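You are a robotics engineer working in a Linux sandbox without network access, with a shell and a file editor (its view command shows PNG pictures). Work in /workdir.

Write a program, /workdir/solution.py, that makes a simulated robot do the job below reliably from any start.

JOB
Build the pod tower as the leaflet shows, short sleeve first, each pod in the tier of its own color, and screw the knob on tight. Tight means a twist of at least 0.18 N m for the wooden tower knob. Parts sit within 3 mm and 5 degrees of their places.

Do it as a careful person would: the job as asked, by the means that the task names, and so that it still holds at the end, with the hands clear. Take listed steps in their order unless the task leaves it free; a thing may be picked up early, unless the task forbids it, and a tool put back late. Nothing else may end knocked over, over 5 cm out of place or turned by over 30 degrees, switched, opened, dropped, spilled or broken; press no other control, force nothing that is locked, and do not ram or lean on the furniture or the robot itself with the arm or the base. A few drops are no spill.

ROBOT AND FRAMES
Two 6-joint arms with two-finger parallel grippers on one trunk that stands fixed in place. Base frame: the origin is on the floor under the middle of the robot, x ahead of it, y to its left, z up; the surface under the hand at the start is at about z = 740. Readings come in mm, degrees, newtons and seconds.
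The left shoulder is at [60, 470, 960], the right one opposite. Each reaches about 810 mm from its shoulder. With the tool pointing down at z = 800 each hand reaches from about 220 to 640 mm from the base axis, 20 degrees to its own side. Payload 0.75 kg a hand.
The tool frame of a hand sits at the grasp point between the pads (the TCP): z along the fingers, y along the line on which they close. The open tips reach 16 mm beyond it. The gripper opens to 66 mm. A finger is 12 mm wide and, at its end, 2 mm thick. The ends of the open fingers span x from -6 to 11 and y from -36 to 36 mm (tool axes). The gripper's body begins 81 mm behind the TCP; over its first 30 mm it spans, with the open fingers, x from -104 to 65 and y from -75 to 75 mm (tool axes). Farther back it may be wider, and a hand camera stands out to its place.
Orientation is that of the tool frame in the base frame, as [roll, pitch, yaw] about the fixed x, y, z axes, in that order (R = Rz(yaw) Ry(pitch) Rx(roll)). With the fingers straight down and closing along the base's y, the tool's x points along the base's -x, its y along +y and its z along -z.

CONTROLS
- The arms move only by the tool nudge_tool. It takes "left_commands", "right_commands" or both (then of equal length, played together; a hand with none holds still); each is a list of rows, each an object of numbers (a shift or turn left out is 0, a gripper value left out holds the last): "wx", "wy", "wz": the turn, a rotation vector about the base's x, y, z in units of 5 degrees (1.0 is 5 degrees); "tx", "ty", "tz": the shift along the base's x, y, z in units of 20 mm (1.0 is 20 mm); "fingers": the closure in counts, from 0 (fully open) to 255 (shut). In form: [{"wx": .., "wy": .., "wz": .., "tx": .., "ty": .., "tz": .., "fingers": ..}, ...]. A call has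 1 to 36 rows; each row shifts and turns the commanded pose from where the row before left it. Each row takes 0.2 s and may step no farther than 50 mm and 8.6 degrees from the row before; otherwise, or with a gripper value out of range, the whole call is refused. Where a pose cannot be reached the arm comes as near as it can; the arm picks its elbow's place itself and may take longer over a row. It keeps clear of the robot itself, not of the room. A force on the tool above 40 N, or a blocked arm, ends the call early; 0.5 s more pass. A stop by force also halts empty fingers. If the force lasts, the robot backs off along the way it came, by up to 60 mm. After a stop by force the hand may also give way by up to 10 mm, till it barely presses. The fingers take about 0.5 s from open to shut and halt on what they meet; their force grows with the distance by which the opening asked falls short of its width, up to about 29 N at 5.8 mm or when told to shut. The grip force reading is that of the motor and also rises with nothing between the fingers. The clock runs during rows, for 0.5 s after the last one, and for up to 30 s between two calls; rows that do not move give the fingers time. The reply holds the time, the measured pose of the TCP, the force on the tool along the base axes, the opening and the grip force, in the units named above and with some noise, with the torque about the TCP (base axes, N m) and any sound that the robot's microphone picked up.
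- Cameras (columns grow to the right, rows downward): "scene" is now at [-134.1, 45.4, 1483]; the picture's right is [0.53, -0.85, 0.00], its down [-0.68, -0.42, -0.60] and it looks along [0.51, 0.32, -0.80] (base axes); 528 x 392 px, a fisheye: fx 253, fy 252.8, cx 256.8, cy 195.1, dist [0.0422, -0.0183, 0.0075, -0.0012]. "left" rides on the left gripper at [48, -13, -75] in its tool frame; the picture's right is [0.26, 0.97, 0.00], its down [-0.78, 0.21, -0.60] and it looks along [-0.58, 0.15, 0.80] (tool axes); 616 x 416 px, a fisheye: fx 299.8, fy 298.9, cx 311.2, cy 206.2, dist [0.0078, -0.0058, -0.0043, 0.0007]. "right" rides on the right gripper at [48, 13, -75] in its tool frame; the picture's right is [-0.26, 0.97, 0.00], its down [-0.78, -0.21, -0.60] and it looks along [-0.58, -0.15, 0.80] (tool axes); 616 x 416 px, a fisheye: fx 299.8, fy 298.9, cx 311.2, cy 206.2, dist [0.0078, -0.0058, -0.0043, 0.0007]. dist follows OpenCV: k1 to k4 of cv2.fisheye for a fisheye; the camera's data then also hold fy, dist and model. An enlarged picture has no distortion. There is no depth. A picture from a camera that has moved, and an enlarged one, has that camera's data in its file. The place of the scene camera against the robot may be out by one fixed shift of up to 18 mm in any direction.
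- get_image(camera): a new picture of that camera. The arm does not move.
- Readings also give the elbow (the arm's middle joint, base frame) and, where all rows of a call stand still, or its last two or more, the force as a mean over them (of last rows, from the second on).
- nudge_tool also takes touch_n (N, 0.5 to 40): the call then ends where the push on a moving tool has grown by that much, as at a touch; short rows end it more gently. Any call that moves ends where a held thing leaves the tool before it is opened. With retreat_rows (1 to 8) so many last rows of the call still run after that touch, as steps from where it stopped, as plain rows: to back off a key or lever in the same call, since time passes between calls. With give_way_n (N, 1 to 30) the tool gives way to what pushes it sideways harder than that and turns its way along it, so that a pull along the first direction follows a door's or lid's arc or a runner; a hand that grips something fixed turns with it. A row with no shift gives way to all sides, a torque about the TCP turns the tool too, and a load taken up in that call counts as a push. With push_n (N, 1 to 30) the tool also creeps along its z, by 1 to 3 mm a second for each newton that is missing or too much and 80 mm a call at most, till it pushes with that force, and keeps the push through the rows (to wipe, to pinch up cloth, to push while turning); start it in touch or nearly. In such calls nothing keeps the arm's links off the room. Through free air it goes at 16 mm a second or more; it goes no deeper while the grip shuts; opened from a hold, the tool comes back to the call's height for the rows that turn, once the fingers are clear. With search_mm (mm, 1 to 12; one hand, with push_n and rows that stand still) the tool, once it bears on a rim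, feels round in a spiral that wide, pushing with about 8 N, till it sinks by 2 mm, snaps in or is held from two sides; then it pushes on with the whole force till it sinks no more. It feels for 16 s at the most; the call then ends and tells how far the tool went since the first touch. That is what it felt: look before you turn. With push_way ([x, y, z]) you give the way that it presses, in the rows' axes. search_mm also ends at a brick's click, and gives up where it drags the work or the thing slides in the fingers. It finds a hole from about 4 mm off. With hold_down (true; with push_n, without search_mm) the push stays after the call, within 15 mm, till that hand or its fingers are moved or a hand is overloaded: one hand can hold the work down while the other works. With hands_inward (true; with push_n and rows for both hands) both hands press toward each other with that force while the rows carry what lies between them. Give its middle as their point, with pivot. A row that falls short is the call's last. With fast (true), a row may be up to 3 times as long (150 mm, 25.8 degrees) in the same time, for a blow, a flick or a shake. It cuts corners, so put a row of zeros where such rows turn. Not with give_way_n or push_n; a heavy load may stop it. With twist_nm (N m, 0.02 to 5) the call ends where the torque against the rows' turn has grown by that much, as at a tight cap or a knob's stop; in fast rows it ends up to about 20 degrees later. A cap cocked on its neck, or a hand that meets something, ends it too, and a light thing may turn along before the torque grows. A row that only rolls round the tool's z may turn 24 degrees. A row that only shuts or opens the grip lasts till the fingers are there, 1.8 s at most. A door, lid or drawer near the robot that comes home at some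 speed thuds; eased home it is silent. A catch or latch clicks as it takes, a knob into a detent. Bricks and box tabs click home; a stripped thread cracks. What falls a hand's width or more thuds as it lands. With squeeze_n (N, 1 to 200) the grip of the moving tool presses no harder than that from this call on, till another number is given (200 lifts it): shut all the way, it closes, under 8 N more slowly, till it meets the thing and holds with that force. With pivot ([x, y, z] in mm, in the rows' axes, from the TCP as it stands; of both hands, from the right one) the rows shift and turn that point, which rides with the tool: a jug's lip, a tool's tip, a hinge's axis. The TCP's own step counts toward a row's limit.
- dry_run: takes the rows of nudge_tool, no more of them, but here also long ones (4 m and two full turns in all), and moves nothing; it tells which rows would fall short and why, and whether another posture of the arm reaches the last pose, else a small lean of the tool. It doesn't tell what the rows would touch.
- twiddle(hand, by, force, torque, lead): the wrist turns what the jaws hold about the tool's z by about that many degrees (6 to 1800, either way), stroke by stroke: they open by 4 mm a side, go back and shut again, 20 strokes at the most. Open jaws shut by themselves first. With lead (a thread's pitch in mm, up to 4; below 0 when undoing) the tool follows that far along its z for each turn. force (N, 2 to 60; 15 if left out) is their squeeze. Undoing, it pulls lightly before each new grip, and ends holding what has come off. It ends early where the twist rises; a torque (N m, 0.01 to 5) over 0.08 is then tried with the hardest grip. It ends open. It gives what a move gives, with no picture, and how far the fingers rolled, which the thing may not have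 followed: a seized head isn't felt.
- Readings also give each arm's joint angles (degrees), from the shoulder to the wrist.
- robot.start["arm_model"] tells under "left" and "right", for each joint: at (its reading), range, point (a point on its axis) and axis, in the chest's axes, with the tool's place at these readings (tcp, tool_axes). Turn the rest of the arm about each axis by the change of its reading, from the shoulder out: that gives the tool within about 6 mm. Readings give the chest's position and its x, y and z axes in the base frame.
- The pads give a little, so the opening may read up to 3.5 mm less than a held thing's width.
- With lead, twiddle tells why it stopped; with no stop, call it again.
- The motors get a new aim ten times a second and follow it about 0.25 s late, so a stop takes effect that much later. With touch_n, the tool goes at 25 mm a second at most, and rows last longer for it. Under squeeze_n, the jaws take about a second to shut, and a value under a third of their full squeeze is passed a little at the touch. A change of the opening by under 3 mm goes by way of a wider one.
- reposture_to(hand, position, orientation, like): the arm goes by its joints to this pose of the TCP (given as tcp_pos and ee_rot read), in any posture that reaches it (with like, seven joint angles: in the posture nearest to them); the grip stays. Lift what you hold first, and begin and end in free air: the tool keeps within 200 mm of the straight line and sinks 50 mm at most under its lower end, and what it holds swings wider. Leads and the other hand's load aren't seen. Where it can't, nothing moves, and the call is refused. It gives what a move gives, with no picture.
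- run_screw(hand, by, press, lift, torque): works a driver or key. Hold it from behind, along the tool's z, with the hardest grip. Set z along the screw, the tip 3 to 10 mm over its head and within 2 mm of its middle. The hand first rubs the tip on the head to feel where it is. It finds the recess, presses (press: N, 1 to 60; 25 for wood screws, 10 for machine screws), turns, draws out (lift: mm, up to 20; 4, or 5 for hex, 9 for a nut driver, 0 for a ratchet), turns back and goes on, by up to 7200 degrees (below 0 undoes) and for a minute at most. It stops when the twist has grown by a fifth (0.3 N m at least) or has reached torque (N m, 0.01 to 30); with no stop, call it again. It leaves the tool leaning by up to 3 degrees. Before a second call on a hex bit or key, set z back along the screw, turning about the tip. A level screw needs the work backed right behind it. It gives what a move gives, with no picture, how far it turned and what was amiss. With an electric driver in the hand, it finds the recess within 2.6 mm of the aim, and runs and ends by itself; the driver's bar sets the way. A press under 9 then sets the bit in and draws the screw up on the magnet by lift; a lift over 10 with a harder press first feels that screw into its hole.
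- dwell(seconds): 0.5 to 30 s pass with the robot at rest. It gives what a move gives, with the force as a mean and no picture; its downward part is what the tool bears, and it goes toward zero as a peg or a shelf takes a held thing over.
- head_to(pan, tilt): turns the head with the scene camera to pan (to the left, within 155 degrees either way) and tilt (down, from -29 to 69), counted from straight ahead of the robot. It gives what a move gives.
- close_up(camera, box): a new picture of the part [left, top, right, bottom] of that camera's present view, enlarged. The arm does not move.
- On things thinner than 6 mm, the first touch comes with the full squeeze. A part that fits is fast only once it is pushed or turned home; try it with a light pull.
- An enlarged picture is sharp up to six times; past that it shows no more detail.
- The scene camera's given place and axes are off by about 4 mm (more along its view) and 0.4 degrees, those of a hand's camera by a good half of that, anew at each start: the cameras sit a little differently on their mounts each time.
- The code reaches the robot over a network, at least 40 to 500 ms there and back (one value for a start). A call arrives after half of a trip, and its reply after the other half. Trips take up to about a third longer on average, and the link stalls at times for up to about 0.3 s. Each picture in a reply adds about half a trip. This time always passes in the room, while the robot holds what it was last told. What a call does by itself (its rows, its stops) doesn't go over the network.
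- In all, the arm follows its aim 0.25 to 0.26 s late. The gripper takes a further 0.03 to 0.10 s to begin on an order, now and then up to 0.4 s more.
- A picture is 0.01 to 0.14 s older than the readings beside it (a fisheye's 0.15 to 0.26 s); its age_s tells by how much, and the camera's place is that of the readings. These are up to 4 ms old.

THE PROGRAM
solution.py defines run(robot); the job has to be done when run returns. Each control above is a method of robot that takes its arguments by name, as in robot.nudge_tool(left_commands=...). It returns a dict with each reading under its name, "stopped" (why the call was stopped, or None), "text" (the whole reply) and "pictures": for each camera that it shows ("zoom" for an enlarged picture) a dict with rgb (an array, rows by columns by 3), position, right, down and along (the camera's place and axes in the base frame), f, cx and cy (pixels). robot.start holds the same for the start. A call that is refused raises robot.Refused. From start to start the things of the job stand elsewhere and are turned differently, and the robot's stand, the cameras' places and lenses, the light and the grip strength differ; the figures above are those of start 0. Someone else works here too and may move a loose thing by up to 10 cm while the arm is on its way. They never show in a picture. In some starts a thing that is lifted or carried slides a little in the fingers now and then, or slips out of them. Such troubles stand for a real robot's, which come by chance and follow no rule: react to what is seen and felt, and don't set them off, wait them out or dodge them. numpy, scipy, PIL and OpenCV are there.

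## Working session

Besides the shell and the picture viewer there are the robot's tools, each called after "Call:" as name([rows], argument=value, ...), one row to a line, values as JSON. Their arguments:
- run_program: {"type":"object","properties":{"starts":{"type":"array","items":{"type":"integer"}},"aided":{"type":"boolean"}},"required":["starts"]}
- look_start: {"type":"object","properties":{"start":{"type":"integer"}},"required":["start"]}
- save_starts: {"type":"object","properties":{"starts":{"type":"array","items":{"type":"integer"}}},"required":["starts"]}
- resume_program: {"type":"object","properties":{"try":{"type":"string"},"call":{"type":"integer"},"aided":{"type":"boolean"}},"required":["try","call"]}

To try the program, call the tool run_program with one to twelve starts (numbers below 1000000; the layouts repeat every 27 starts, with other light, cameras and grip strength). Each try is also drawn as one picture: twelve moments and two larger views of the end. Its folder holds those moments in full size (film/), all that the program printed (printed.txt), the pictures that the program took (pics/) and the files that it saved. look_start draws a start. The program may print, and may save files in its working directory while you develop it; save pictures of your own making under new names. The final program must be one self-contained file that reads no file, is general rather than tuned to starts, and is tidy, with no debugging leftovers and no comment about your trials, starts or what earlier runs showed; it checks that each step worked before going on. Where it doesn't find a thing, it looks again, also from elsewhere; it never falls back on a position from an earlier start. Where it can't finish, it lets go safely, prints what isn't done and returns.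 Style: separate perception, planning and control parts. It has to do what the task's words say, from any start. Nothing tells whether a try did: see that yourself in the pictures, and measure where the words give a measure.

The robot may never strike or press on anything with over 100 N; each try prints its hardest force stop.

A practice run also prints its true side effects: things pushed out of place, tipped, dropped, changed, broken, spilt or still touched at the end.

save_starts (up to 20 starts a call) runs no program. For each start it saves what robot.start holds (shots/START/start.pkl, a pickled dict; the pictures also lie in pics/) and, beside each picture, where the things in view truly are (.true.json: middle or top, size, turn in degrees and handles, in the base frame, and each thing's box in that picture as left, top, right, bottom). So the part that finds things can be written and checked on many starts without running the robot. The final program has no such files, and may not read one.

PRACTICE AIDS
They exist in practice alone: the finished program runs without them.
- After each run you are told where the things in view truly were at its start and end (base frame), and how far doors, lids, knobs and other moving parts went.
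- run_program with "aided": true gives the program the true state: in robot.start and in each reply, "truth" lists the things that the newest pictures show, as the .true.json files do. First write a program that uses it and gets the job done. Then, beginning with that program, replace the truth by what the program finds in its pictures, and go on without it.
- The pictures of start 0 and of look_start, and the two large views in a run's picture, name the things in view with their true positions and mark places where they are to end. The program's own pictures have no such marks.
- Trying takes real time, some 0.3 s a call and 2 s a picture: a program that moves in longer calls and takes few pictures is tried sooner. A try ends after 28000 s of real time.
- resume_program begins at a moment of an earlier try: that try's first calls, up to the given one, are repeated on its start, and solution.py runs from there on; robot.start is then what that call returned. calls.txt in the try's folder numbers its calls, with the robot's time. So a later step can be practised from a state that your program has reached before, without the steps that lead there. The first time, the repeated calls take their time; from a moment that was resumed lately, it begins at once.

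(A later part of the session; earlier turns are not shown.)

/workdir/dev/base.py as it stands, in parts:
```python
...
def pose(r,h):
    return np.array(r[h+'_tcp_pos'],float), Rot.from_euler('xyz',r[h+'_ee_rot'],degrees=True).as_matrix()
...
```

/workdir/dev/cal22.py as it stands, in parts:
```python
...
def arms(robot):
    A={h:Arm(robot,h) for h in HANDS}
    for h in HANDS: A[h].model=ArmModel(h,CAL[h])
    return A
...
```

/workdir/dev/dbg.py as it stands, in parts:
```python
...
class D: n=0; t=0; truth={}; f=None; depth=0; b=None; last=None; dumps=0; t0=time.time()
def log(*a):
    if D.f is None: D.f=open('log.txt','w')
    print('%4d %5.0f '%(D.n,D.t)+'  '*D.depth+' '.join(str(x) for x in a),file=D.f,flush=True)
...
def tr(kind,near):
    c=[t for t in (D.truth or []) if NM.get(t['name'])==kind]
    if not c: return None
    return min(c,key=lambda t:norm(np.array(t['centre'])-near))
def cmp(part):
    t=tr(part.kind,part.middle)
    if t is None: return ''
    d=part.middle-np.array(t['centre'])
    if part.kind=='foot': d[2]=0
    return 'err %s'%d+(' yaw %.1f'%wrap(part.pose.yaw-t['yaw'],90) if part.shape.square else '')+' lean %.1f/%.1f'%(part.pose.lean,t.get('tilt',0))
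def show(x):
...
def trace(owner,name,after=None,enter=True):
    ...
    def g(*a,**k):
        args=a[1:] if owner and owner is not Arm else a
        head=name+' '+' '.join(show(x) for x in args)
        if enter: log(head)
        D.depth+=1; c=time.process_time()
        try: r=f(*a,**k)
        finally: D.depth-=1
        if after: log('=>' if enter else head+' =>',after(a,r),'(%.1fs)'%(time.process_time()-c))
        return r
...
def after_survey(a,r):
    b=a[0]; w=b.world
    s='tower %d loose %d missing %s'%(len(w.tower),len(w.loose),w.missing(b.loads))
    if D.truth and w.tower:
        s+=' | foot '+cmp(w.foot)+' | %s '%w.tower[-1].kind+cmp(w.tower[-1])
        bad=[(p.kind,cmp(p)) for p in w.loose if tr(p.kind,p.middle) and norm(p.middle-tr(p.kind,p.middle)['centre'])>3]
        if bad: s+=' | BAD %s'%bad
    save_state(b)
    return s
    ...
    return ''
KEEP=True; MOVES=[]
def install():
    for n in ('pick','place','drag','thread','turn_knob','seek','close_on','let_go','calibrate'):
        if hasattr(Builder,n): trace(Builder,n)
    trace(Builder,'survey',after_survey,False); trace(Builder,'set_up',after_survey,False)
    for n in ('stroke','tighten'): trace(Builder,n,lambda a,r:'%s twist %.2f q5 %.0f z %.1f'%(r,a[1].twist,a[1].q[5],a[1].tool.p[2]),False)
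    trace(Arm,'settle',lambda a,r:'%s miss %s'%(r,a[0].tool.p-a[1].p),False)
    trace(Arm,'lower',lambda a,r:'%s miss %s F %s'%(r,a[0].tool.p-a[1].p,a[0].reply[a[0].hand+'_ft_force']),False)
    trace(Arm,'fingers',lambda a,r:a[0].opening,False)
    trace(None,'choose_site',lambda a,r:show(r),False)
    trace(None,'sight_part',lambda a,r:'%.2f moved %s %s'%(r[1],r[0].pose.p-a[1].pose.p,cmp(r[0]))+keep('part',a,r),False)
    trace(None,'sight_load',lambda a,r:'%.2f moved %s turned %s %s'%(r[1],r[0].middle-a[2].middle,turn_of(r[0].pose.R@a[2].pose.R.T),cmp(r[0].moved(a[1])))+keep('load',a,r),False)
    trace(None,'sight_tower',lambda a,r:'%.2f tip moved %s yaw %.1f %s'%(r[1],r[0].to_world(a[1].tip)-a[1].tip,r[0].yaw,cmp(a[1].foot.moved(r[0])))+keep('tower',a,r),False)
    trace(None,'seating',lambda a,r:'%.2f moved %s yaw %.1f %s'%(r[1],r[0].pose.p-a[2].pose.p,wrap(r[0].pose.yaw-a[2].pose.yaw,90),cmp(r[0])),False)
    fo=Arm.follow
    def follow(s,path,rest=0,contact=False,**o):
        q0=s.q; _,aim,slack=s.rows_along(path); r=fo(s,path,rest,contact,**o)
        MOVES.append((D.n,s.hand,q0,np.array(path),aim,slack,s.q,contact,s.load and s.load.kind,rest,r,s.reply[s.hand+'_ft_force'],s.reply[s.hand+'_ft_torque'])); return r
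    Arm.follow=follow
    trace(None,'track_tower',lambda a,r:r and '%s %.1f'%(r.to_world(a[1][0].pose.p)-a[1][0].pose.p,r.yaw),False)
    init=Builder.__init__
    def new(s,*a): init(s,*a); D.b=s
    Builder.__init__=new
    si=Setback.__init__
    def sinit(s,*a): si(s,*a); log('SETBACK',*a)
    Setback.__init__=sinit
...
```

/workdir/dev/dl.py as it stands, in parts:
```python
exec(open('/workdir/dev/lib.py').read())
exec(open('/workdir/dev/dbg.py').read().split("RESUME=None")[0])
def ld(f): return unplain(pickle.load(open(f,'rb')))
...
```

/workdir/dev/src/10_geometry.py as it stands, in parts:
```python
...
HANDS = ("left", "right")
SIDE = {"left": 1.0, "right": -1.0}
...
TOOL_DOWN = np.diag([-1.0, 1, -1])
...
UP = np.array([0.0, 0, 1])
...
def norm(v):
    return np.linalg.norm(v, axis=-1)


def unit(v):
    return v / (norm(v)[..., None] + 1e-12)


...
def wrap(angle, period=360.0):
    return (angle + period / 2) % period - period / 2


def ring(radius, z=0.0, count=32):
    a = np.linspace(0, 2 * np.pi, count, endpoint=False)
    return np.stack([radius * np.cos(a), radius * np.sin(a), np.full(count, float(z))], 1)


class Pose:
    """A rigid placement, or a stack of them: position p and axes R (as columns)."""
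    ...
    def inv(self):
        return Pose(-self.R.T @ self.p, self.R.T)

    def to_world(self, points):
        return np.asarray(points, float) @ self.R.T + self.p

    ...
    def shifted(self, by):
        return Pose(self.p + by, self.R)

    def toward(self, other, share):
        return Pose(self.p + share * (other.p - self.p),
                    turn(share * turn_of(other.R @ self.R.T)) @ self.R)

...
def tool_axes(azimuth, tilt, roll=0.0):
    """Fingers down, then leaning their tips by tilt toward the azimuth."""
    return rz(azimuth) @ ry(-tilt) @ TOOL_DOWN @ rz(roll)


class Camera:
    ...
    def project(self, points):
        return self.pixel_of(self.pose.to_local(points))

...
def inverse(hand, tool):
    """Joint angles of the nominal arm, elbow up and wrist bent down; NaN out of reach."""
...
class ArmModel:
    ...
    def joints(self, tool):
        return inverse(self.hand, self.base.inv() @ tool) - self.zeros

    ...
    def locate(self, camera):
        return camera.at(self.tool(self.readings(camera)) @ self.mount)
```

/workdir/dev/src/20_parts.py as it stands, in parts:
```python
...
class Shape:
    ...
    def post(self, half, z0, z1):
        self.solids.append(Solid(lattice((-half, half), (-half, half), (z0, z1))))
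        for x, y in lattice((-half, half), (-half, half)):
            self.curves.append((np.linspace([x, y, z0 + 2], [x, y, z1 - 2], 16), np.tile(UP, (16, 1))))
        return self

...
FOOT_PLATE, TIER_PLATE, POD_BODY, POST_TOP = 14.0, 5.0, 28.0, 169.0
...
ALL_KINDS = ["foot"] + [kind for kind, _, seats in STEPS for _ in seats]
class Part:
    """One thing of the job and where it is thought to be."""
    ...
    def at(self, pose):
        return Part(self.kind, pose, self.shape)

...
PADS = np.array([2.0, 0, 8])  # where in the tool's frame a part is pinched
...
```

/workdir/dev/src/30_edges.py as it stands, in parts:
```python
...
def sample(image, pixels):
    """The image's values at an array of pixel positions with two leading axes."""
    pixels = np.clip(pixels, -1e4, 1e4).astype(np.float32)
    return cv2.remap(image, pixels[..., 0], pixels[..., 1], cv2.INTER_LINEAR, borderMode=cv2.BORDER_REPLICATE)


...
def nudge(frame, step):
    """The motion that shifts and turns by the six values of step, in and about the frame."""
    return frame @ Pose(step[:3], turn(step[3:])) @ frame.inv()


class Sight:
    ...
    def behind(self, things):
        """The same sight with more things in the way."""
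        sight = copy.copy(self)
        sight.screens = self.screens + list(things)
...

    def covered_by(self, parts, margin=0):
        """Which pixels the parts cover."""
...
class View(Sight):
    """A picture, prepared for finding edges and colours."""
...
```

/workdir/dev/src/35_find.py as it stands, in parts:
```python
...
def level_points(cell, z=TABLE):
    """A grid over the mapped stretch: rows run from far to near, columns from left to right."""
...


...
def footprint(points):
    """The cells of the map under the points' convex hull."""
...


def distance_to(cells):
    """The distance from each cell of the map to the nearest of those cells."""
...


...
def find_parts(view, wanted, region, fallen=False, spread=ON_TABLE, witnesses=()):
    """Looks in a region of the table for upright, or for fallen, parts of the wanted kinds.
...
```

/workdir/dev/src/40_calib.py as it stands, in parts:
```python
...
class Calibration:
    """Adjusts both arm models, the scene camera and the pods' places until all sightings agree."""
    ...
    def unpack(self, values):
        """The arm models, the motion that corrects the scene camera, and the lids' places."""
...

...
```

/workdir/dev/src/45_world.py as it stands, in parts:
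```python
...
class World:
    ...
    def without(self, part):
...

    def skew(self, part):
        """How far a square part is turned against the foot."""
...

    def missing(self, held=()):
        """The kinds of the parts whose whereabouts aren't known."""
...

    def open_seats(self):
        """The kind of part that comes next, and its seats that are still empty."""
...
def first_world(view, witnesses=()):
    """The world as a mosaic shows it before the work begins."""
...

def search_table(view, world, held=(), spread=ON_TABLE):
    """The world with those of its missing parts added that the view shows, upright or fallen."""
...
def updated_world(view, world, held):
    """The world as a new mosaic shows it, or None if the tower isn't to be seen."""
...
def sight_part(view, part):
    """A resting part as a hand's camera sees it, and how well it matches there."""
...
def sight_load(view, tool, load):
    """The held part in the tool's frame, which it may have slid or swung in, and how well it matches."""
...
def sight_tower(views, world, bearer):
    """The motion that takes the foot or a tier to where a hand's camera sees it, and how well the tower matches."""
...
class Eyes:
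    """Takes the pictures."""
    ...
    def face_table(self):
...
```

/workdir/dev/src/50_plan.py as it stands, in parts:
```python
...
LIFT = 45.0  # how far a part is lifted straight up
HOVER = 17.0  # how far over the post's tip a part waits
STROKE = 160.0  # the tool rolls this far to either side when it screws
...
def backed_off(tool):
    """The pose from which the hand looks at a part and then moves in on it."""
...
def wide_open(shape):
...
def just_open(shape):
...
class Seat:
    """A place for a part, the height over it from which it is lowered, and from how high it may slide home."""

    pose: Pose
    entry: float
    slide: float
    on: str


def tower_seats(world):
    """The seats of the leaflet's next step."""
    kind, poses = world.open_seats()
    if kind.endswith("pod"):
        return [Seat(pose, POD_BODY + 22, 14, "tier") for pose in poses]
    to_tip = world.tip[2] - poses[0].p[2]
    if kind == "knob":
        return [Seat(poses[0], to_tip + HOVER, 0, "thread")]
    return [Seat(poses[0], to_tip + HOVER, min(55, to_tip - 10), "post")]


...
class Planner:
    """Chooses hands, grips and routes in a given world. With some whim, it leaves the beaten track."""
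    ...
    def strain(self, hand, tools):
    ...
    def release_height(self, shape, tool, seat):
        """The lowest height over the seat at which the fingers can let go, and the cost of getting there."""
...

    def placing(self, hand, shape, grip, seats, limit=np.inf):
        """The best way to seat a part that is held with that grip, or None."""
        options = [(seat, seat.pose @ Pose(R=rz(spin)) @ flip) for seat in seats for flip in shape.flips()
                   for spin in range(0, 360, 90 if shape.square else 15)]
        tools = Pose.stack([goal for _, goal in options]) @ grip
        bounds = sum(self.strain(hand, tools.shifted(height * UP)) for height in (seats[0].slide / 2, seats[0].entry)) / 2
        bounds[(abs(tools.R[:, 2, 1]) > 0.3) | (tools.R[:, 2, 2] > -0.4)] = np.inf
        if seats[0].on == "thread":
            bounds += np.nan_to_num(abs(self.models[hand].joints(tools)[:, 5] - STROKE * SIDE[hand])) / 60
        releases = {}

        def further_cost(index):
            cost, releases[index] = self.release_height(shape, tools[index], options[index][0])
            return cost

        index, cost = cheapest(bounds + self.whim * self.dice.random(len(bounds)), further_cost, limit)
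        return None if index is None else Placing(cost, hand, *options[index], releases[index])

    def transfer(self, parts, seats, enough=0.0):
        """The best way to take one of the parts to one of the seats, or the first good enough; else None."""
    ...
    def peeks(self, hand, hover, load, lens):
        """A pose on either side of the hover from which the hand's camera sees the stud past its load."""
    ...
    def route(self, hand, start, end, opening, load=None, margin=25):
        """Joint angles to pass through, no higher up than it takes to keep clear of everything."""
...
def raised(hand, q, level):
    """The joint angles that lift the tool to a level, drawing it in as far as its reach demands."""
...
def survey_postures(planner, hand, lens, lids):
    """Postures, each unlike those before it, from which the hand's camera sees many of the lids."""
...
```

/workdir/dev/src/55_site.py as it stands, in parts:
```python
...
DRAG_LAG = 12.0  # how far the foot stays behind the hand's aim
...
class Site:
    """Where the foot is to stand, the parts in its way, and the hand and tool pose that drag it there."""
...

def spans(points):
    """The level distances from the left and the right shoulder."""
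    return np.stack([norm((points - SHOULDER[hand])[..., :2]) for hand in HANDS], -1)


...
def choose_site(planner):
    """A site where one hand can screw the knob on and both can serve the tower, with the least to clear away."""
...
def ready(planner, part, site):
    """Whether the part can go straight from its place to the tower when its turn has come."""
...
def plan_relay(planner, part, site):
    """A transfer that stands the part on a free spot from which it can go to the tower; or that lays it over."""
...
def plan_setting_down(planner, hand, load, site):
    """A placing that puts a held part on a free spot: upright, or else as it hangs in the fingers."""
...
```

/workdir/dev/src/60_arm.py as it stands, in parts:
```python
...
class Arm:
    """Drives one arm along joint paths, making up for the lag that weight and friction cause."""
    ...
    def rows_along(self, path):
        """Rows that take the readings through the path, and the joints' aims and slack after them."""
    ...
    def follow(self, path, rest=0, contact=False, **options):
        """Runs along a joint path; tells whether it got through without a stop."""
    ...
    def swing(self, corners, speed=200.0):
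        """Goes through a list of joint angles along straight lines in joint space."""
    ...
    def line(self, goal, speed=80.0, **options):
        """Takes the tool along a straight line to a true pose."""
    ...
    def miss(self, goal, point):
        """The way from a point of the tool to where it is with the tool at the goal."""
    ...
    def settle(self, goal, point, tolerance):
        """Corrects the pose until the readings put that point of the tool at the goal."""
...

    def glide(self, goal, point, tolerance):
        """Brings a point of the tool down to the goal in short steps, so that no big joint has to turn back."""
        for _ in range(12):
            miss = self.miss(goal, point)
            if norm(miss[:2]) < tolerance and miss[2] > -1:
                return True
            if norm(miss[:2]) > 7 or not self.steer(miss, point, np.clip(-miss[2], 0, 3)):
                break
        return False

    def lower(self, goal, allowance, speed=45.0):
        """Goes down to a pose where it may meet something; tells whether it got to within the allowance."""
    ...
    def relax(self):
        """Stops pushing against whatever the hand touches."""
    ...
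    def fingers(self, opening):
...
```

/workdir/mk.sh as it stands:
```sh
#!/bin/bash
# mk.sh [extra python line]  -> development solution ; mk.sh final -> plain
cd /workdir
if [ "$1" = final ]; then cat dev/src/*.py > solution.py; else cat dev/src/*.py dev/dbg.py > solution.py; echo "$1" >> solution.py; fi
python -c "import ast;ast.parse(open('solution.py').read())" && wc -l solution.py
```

```bash
cd /workdir && cat > dev/src/70_build.py <<'EOF'

# ======================================================================================
# Control: the steps of the job
# ======================================================================================

PARK = {hand: inverse(hand, Pose([280, 540 * SIDE[hand], 1080], TOOL_DOWN)) for hand in HANDS}
TIGHT = 0.3  # N m at the wrist, beyond its own friction


class Setback(Exception):
    """A step didn't work; the robot may look and try again."""


class Stuck(Exception):
    """The job can't be finished."""


def lower_end(load, tool):
    """The middle of a held part's lower face, in the tool's frame."""
    ends = load.pose.to_world([[0, 0, 0], [0, 0, load.shape.height]])
    return ends[tool.to_world(ends)[:, 2].argmin()]


def holding(arm, goal, height=0.0):
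    """The tool's pose that holds the arm's load at a height over the goal."""
    return goal.shifted(height * UP) @ arm.load.pose.inv()


class Builder:
    def __init__(self, robot):
        self.arms = {hand: Arm(robot, hand) for hand in HANDS}
        self.eyes = Eyes(robot)
        self.world = self.planner = self.site = None
        self.margin = 50.0  # the room that is kept when travelling
        self.setbacks = 0  # since the tower last grew
        self.tight = False

    def believe(self, world):
        self.world = world
        self.planner = Planner(world, {hand: arm.model for hand, arm in self.arms.items()}, self.setbacks)

    @property
    def loads(self):
        return [arm.load for arm in self.arms.values() if arm.load]

    # ---- Moving -----------------------------------------------------------------------

    def require(self, arm, worked, what):
        """Raises a setback if the hand has lost its load or a move didn't work."""
        if arm.load and arm.opening < arm.load.shape.width - 7:
            kind, arm.load = arm.load.kind, None
            raise Setback(f"the {kind} slipped out of the fingers")
        if not worked:
            raise Setback(f"could not {what}")

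    def travel(self, arm, q):
        self.require(arm, np.isfinite(q).all(), "reach the next pose")
        corners = self.planner.route(arm.hand, arm.q, q, arm.opening, arm.load, self.margin)
        self.require(arm, arm.swing(corners), "move freely")

    def park(self):
        for arm in self.arms.values():
            for _ in range(3):
                if abs(arm.q - PARK[arm.hand]).max() > 5:
                    with suppress(Setback):
                        self.travel(arm, PARK[arm.hand])

    # ---- Looking ----------------------------------------------------------------------

    def set_up(self):
        """Clears the view, finds the parts and learns the arms' errors."""
        for hand, arm in self.arms.items():
            arm.swing([raised(hand, arm.q, 1080), PARK[hand]])
        self.eyes.face_table()
        scene = self.eyes.scene()
        self.believe(first_world(scene))
        pods = [part for part in self.world.loose if part.kind.endswith("pod")]
        if len(pods) < 4:
            raise Stuck("too few pods are in view")
        calibration = Calibration(scene.camera, pods)
        views = [view for arm in self.arms.values() for view in self.calibrate(arm, calibration, pods)]
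        self.eyes.correction, self.margin = calibration.unpack(calibration.values)[1], 25.0
        witnesses = [View(arm.model.locate(view.camera)) for arm, view in views]
        self.believe(first_world(self.eyes.scene(), witnesses))

    def calibrate(self, arm, calibration, pods):
        """Looks at the pods from varied postures; gives the views that were of use."""
        region = distance_to(np.any([footprint(pod.corners) for pod in pods], axis=0)) < 70
        postures = survey_postures(self.planner, arm.hand, self.eyes.lenses[arm.hand], calibration.lids)
        views = []
        for q in itertools.islice(postures, 14):
            with suppress(Setback):
                self.travel(arm, q)
                view = self.eyes.hand(arm)
                seen = find_parts(view, [pod.kind for pod in pods], region, spread=(8, 8, 8, 2, 2, 5))
                views += [(arm, view)] * calibration.add(arm.hand, view.camera, seen)
                for hand, model in calibration.unpack(calibration.values)[0].items():
                    self.arms[hand].model = model
            if len(views) == 7:
                break
        self.believe(self.world)
        self.park()
        if len(views) < 4:
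            raise Stuck(f"the {arm.hand} hand's camera doesn't find the pods")
        return views

    def survey(self):
        """Clears the view and brings the world up to date, checking what was put on the tower last."""
        self.park()
        world = updated_world(self.eyes.scene(), self.world, self.loads)
        if world is None:
            raise Stuck("the tower is not to be seen")
        if len(world.tower) > len(self.world.tower):
            self.setbacks = 0
        self.believe(world)

    def seek(self, kind):
        """Looks with the hands' cameras into what the scene camera can't see, until a part of the kind is found."""
        view, points = self.eyes.scene(anew=False), level_points(10 * CELL)
        hidden = sample(view.covered_by(self.world.parts).astype(np.float32), view.camera.project(points)) > 0.5
        points, lost = points[hidden & self.world.table[::10, ::10]], self.world.missing(self.loads).count(kind)
        for arm in self.arms.values():
            for q in itertools.islice(survey_postures(self.planner, arm.hand, self.eyes.lenses[arm.hand], points), 5):
                self.travel(arm, q)
                self.believe(search_table(self.eyes.hand(arm), self.world, self.loads, BY_HAND))
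                if self.world.missing(self.loads).count(kind) < lost:
                    return
            self.park()
        raise Setback(f"could not find the {kind}")

    def check_load(self, arm, also=np.zeros((0, 3))):
        """Measures how the part lies in the fingers; gives the view, which also shows the given points."""
        load = arm.load.moved(arm.tool)
        view = self.eyes.hand(arm, np.r_[load.corners, also] if load.shape.radius < 20 else None)
        load, match = sight_load(view, arm.tool, arm.load)
        self.require(arm, match > 0.45, f"make out the {load.kind} in the fingers")
        arm.load = load
        return view.behind([load.moved(arm.tool)])

    def take_aim(self, arm, placing):
        """Hovers over the seat and measures the load and the tower; gives the goal as the hand's camera sees it."""
        seat, views = placing.seat, []
        hover = holding(arm, placing.goal, seat.entry)
        if seat.on == "table":
            self.travel(arm, arm.model.joints(hover))
            self.check_load(arm)
            return placing.goal
        top = np.r_[ring(30, 0), ring(30, -50)] + self.world.tip
        for peek in self.planner.peeks(arm.hand, hover, arm.load, self.eyes.lenses[arm.hand]) * (seat.on != "tier"):
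            self.travel(arm, arm.model.joints(peek))
            views.append(self.eyes.hand(arm, top).behind([arm.load.moved(arm.tool)]))
        self.travel(arm, arm.model.joints(hover))
        views.append(self.check_load(arm, top))
        motion, match = sight_tower([view.behind(self.world.loose) for view in views], self.world, seat.bearer)
        self.require(arm, match > 0.45, "find the tower where it was")
        return motion @ placing.goal

    # ---- Handling ---------------------------------------------------------------------

    def close_on(self, arm, part, grip):
        """Looks at a part from close by, moves in and grips it; gives the part as it was seen."""
        arm.fingers(wide_open(part.shape))
        self.travel(arm, arm.model.joints(backed_off(part.pose @ grip)))
        seen, match = sight_part(self.eyes.hand(arm).behind(self.world.without(part).parts), part)
        if match < GOOD_MATCH - 0.1:
            if part in self.world.loose:
                self.believe(self.world.without(part))
            raise Setback(f"the {part.kind} is no longer where it was")
        tool = seen.pose @ grip
        reached = arm.line(tool.toward(backed_off(tool), 0.12), 60) and arm.settle(tool, PADS, 1.0)
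        if reached:
            arm.fingers(0)
        if not reached or not -7 < arm.opening - part.shape.width < 2:
            self.let_go(arm, part.shape, backed_off(arm.tool))
            raise Setback(f"could not grip the {part.kind}")
        return seen

    def let_go(self, arm, shape, retreat):
        arm.relax()
        arm.fingers(just_open(shape))
        arm.load = None
        arm.line(retreat)

    def pick(self, plan):
        arm, tip = self.arms[plan.placing.hand], self.world.tip
        seen = self.close_on(arm, plan.part, plan.grip)
        self.believe(self.world.without(plan.part))
        arm.load = seen.moved(arm.tool.inv())
        arm.load.pose.p[1] -= arm.load.middle[1]
        on_post = norm((seen.middle - tip)[:2]) < 8
        lift = tip[2] + HOVER - seen.pose.p[2] if on_post else LIFT
        self.require(arm, arm.line(arm.tool.shifted(lift * UP), contact=on_post), f"lift the {seen.kind}")

    def place(self, placing):
        """Takes the held part to its seat and leaves it there."""
        arm, seat = self.arms[placing.hand], placing.seat
        part = Part(arm.load.kind, seat.pose)
        goal = self.take_aim(arm, placing)
        release = self.planner.release_for(arm.hand, part.shape, holding(arm, placing.goal), seat)
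        self.require(arm, release is not None, f"seat the {part.kind} as it now lies in the fingers")
        hover = holding(arm, goal, seat.entry)
        try:
            if seat.on == "table":
                self.set_down(arm, goal, release)
            elif seat.on == "tier":
                self.sink_pod(arm, goal, release, self.world.skew(seat.bearer))
            else:
                self.thread(arm, goal, seat.entry - HOVER)
                if seat.on == "post":
                    self.require(arm, arm.lower(holding(arm, goal, release), 6), f"slide the {part.kind} down the post")
                else:
                    self.catch_thread(arm, goal.shifted((seat.entry - HOVER) * UP).p)
        except Setback:
            arm.line(arm.tool.shifted((hover.p[2] - arm.tool.p[2]) * UP), 50, contact=True)
            raise
        if seat.on == "thread":
            self.turn_knob(arm, arm.load.moved(arm.tool))
        else:
            self.let_go(arm, part.shape, arm.tool.shifted((hover.p[2] - arm.tool.p[2]) * UP))
        self.believe(replace(self.world, loose=self.world.loose + [part]) if seat.on == "table"
                     else replace(self.world, unsure=[part]))

    def set_down(self, arm, goal, release):
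        lined_up = arm.settle(holding(arm, goal, release + 20), arm.load.middle, 2.5)
        self.require(arm, lined_up and arm.lower(holding(arm, goal, release - 1), 2.5), f"set the {arm.load.kind} down")

    def sink_pod(self, arm, goal, release, skew):
        """Lowers a pod into its hole, drawing a tier that is turned against the foot straight with it."""
        middle = arm.load.middle
        self.require(arm, arm.settle(holding(arm, goal, POD_BODY + 8), middle, 1.5), "line up the pod")
        straight = nudge(self.world.foot.pose, [0, 0, 0, 0, 0, -np.clip(1.2 * skew, -6, 6)])
        low = holding(arm, Pose(straight.to_world(goal.p), goal.R), release)
        self.require(arm, arm.lower(low.shifted(6 * UP), 5, 30), "lower the pod into its hole")
        arm.glide(low, middle, 0.6, steps=4)
        self.require(arm, arm.tool.p[2] < low.p[2] + 8, "lower the pod into its hole")

    def thread(self, arm, goal, tip):
        """Slips the held part's hole over the stud, whose tip is that high over the goal."""
        load, hole = arm.load, lower_end(arm.load, arm.tool)
        lined_up = arm.line(holding(arm, goal, tip + 11), 25) and arm.glide(holding(arm, goal, tip + 3), hole, 0.5)
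        self.require(arm, lined_up, f"line up the {load.kind}")
        way = arm.miss(holding(arm, goal, tip - (5 if load.kind == "knob" else 9)), hole)[2]
        self.require(arm, arm.lower(arm.tool.shifted(way * UP), 4.5, 20), f"get the {load.kind} over the stud")
        self.check_load(arm)
        self.require(arm, norm(lower_end(arm.load, arm.tool) - hole) < 4, f"get the {load.kind} over the stud")

    def drag(self, site):
        """Slides the foot to the site by its post."""
        arm, foot = self.arms[site.hand], self.world.foot
        self.close_on(arm, foot, foot.pose.inv() @ site.tool)
        start, shift = arm.tool, site.pose.p - foot.pose.p
        arm.line(start.shifted(shift + DRAG_LAG * unit(shift) + UP), 40, contact=True)
        moved = (arm.tool.p - start.p) * [1, 1, 0]
        arm.relax()
        arm.fingers(wide_open(foot.shape))
        arm.line(backed_off(arm.tool))
        self.believe(replace(self.world, tower=[part.moved(Pose(moved)) for part in self.world.tower]))

    # ---- The knob ---------------------------------------------------------------------

    def stroke(self, arm, axis):
        """Turns the gripped knob as far as the wrist goes; tells whether it turned freely all the way."""
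        start, angle = arm.tool, STROKE + arm.q[5] * SIDE[arm.hand]
        shares = np.linspace(0, 1, int(abs(angle) / 8) + 2)[1:]
        path = [arm.model.joints(nudge(Pose(axis), [0, 0, -3 - s, 0, 0, -angle * s]) @ start) for s in shares]
        return arm.follow(path, contact=True, twist_nm=0.2)

    def catch_thread(self, arm, tip):
        """Gives the knob its first turn, and checks that the stud has drawn it in."""
        self.stroke(arm, tip)
        self.check_load(arm)
        self.require(arm, arm.load.moved(arm.tool).pose.p[2] < tip[2] - 4, "catch the thread with the knob")

    def tighten(self, arm, friction):
        """Leans on the knob by degrees; tells whether the twist has grown to tight."""
        for lead in (3, 4, 5, 5.5, 6, 6, 6.5, 6.5, 7, 7, 7, 7):
            if arm.q[5] * SIDE[arm.hand] < -STROKE - 5:
                break
            arm.follow([arm.q - [0, 0, 0, 0, 0, lead * SIDE[arm.hand]]], rest=2, contact=True)
            if arm.twist > TIGHT + friction:
                arm.follow([], rest=2, contact=True)
                if arm.twist > TIGHT + friction - 0.04:
                    return True
        return False

    def turn_knob(self, arm, knob):
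        """Screws the knob down, stroke by stroke, until it is tight; starts at it and ends over it."""
        shape, frictions = knob.shape, [0.04]
        for _ in range(16):
            arm.relax()
            arm.fingers(just_open(shape) + 3)
            arm.load = None
            arm.swing([np.r_[arm.q[:5], STROKE * SIDE[arm.hand]]], 400)
            knob, match = sight_part(self.eyes.hand(arm), knob.at(Pose(knob.pose.p)))
            grip = Pose(knob.pose.p + (shape.pinch + PADS[2]) * UP, tool_axes(arm.tool.yaw + 180, 0))
            if match < GOOD_MATCH - 0.1 or not arm.settle(grip, PADS, 0.7):
                break
            arm.fingers(0)
            if self.stroke(arm, knob.pose.p):
                frictions.append(arm.twist)
            elif self.tighten(arm, np.clip(np.median(frictions), 0, 0.1)):
                self.tight = True
                break
        self.let_go(arm, shape, arm.tool.shifted(40 * UP))

    def resume_knob(self):
        """Goes back to a knob that is on the stud but not yet tight."""
        knob = self.world.tower[-1]
        self.believe(replace(self.world.without(knob), unsure=[knob]))
        arm = self.arms[HANDS[spans(knob.pose.p).argmin()]]
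        over = Pose(knob.pose.p + (knob.shape.pinch + PADS[2] + 40) * UP, TOOL_DOWN)
        arm.fingers(wide_open(knob.shape))
        self.travel(arm, np.r_[arm.model.joints(over)[:5], STROKE * SIDE[arm.hand]])
        self.require(arm, arm.line(Pose(over.p - 40 * UP, arm.tool.R), 40), "reach the knob")
        self.turn_knob(arm, knob)

    # ---- The whole job ----------------------------------------------------------------

    def move(self, plan, what):
        if plan is None:
            raise Setback(f"found no way to {what}")
        self.pick(plan)
        self.place(plan.placing)

    def unload(self, arm, to_tower):
        """Places a part that is still in the hand: on the tower if it may and can go there, else on the table."""
        placing = to_tower and self.planner.placing(arm.hand, arm.load.shape, arm.load.pose.inv(), tower_seats(self.world))
        placing = placing or plan_setting_down(self.planner, arm.hand, arm.load, self.site or present_site(self.world))
        if placing is None:
            raise Stuck(f"found no place to put the {arm.load.kind} down")
        self.place(placing)

    def prepare(self):
        """Takes one step toward a site with all parts within reach of it; tells whether one was needed."""
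        self.site = site = choose_site(self.planner)
        if site is None:
            raise Stuck("found no site within reach for the tower")
        if site.blockers:
            self.move(plan_relay(self.planner, site.blockers[0], site), f"clear the {site.blockers[0].kind} away")
        elif site.hand:
            self.drag(site)
        else:
            plans = (plan_relay(self.planner, part, site) for part in self.world.loose if not ready(self.planner, part, site))
            plan = next(filter(None, plans), None)
            if plan is None:
                self.site = None
                return False
            self.move(plan, "hand a part over")
        return True

    def next_step(self):
        """Does the one thing that is needed next."""
        world, planner = self.world, self.planner
        if not world.tower:
            return self.seek("foot")
        kind, _ = world.open_seats()
        for arm in self.arms.values():
            if arm.load:
                return self.unload(arm, arm.load.kind == kind and self.site is None and self.setbacks % 3)
        if kind is None:
            return self.resume_knob()
        if len(world.tower) == 1 and self.prepare():
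            return None
        parts = [part for part in world.loose if part.kind == kind]
        if not parts:
            return self.seek(kind)
        plan = planner.transfer(parts, tower_seats(world))
        return self.move(plan or plan_relay(planner, parts[self.setbacks % len(parts)], present_site(world)), f"move the {kind}")

    def build(self):
        self.set_up()
        for _ in range(60):
            if self.tight and len(self.world.tower) == len(ALL_KINDS):
                return
            try:
                self.next_step()
            except Setback as setback:
                print(f"Setback: {setback}.")
                self.setbacks += 1
                if self.setbacks > 7:
                    raise Stuck(str(setback)) from setback
            self.survey()
        raise Stuck("too many steps were needed")


def run(robot):
    builder = Builder(robot)
    try:
        builder.build()
        print("The tower is built and the knob is tight.")
    except Stuck as reason:
        print(f"Not done: {reason}.")
EOF
python - <<'EOF'
p='/workdir/dev/src/50_plan.py'; s=open(p).read()
s=s.replace('''    slide: float
    on: str
''','''    slide: float
    on: str
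    bearer: Part = None
''')
s=s.replace('''        return [Seat(pose, POD_BODY + 22, 14, "tier") for pose in poses]''','''        tier = next(part for part in world.tower if part.kind == kind.replace("pod", "tier"))
        return [Seat(pose, POD_BODY + 22, 14, "tier", tier) for pose in poses]''')
s=s.replace('0, "thread")]','0, "thread", world.foot)]').replace('to_tip - 10), "post")]','to_tip - 10), "post", world.foot)]')
s=s.replace('''    def placing(self, hand''','''    def release_for(self, hand, shape, tool, seat):
        """The height at which to let go of a part that this pose of the tool would seat; None if it can't be done."""
        height = self.release_height(shape, tool, seat)[1]
        if height is not None and all(np.isfinite(self.strain(hand, tool.shifted(h * UP))) for h in (height, seat.entry)):
            return height
        return None

    def placing(self, hand''')
open(p,'w').write(s)
p='/workdir/dev/src/55_site.py'; s=open(p).read()
s=s.replace('''def spans(points):''','''def present_site(world):
    return Site(world.foot.pose, footprint(world.foot.corners), [])


def spans(points):''')
open(p,'w').write(s)
p='/workdir/dev/src/60_arm.py'; s=open(p).read()
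s=s.replace('''    def glide(self, goal, point, tolerance):''','''    def glide(self, goal, point, tolerance, steps=10):''').replace("for _ in range(12):\n            miss","for _ in range(steps):\n            miss")
open(p,'w').write(s)
p='/workdir/dev/dbg.py'; s=open(p).read()
s=s.replace("""    trace(Arm,'lower',""","""    trace(Arm,'glide',lambda a,r:'%s miss %s'%(r,-a[0].miss(a[1],a[2])),False)
    trace(Arm,'lower',""")
s=s.replace("'%s miss %s'%(r,a[0].tool.p-a[1].p),False)\n    trace(Arm,'glide'","'%s miss %s'%(r,-a[0].miss(a[1],a[2])),False)\n    trace(Arm,'glide'")
s=s.replace("""    trace(None,'seating',lambda a,r:'%.2f moved""","""    trace(None,'seating',lambda a,r:r[1]>0.4 and '%.2f moved""")
s=s.replace("""        if after: log('=>' if enter else head+' =>',after(a,r),'(%.1fs)'%(time.process_time()-c))""","""        t=after and after(a,r); c=time.process_time()-c
        if t is not None and t is not False and t is not np.False_: log('=>' if enter else head+' =>',t,'(%.0fs)'%c if c>2 else '')""")
s=s.replace("""    trace(None,'track_tower',lambda a,r:r and '%s %.1f'%(r.to_world(a[1][0].pose.p)-a[1][0].pose.p,r.yaw),False)\n""","")
s=s.replace("""s+=' | foot '+cmp(w.foot)+' | %s '%w.tower[-1].kind+cmp(w.tower[-1])""","""s+=' | foot '+cmp(w.foot)+' skews %s'%['%.1f/%s'%(w.skew(p),tr(p.kind,p.middle) and tr('foot',p.middle) and wrap(tr(p.kind,p.middle)['yaw']-tr('foot',p.middle)['yaw'],90)) for p in w.tower[1:] if p.shape.square]""")
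s=s.replace("['centre'])>3]","['centre'])>5]")
s=s.replace("""cmp(a[1].foot.moved(r[0])))+keep""","""cmp(a[2].moved(r[0])))+keep""")
s=s.replace("""            D.n+=1;""","""            if D.t>LIMIT: raise Stuck('dev time limit')
            D.n+=1;""").replace("KEEP=True;","LIMIT=1500; KEEP=True;")
s=s.replace("""    return 'err %s'%d+(' yaw %.1f'%wrap(part.pose.yaw-t['yaw'],90) if part.shape.square else '')+' lean %.1f/%.1f'%(part.pose.lean,t.get('tilt',0))""","""    if part.kind=='foot': d=(part.pose.to_world([0,0,POST_TOP])-[*t['centre'][:2],909])
    return 'err %s'%d+(' yaw %.1f'%wrap(part.pose.yaw-t['yaw'],90) if part.shape.square else '')+(' lean %.1f/%.0f'%(part.pose.lean,t.get('tilt',0)) if part.pose.lean>0.5 or t.get('tilt') else '')""")
s=s.replace("for n in ('pick','place','drag','thread','turn_knob','seek','close_on','let_go','calibrate'):","for n in ('pick','place','drag','turn_knob','seek','resume_knob','catch_thread'):")
s=s.replace("trace(Arm,'fingers',lambda a,r:a[0].opening,False)","trace(Arm,'fingers',lambda a,r:a[1]==0 and a[0].opening,False)")
s=s.replace("""        head=name+' '+' '.join(show(x) for x in args)""","""        head=name+' '+(' '.join(show(x) for x in args) if enter else show(args[1]) if name=='sight_part' else '')""")
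s=s.replace("""    fo=Arm.follow
""","""    fo=Arm.follow
""").replace("q0=s.q; _,aim,slack=s.rows_along(path); r=fo(s,path,rest,contact,**o)","""if not np.isfinite(path).all(): log('NAN PATH'); return False
        q0=s.q; _,aim,slack=s.rows_along(path); r=fo(s,path,rest,contact,**o)
        if len(path)==1 and contact and rest==2 or len(path)==0: log('creep q5 %.1f twist %.2f'%(s.q[5],s.twist))""")
open(p,'w').write(s)
EOF
./mk.sh
```

```text
2229 solution.py
```

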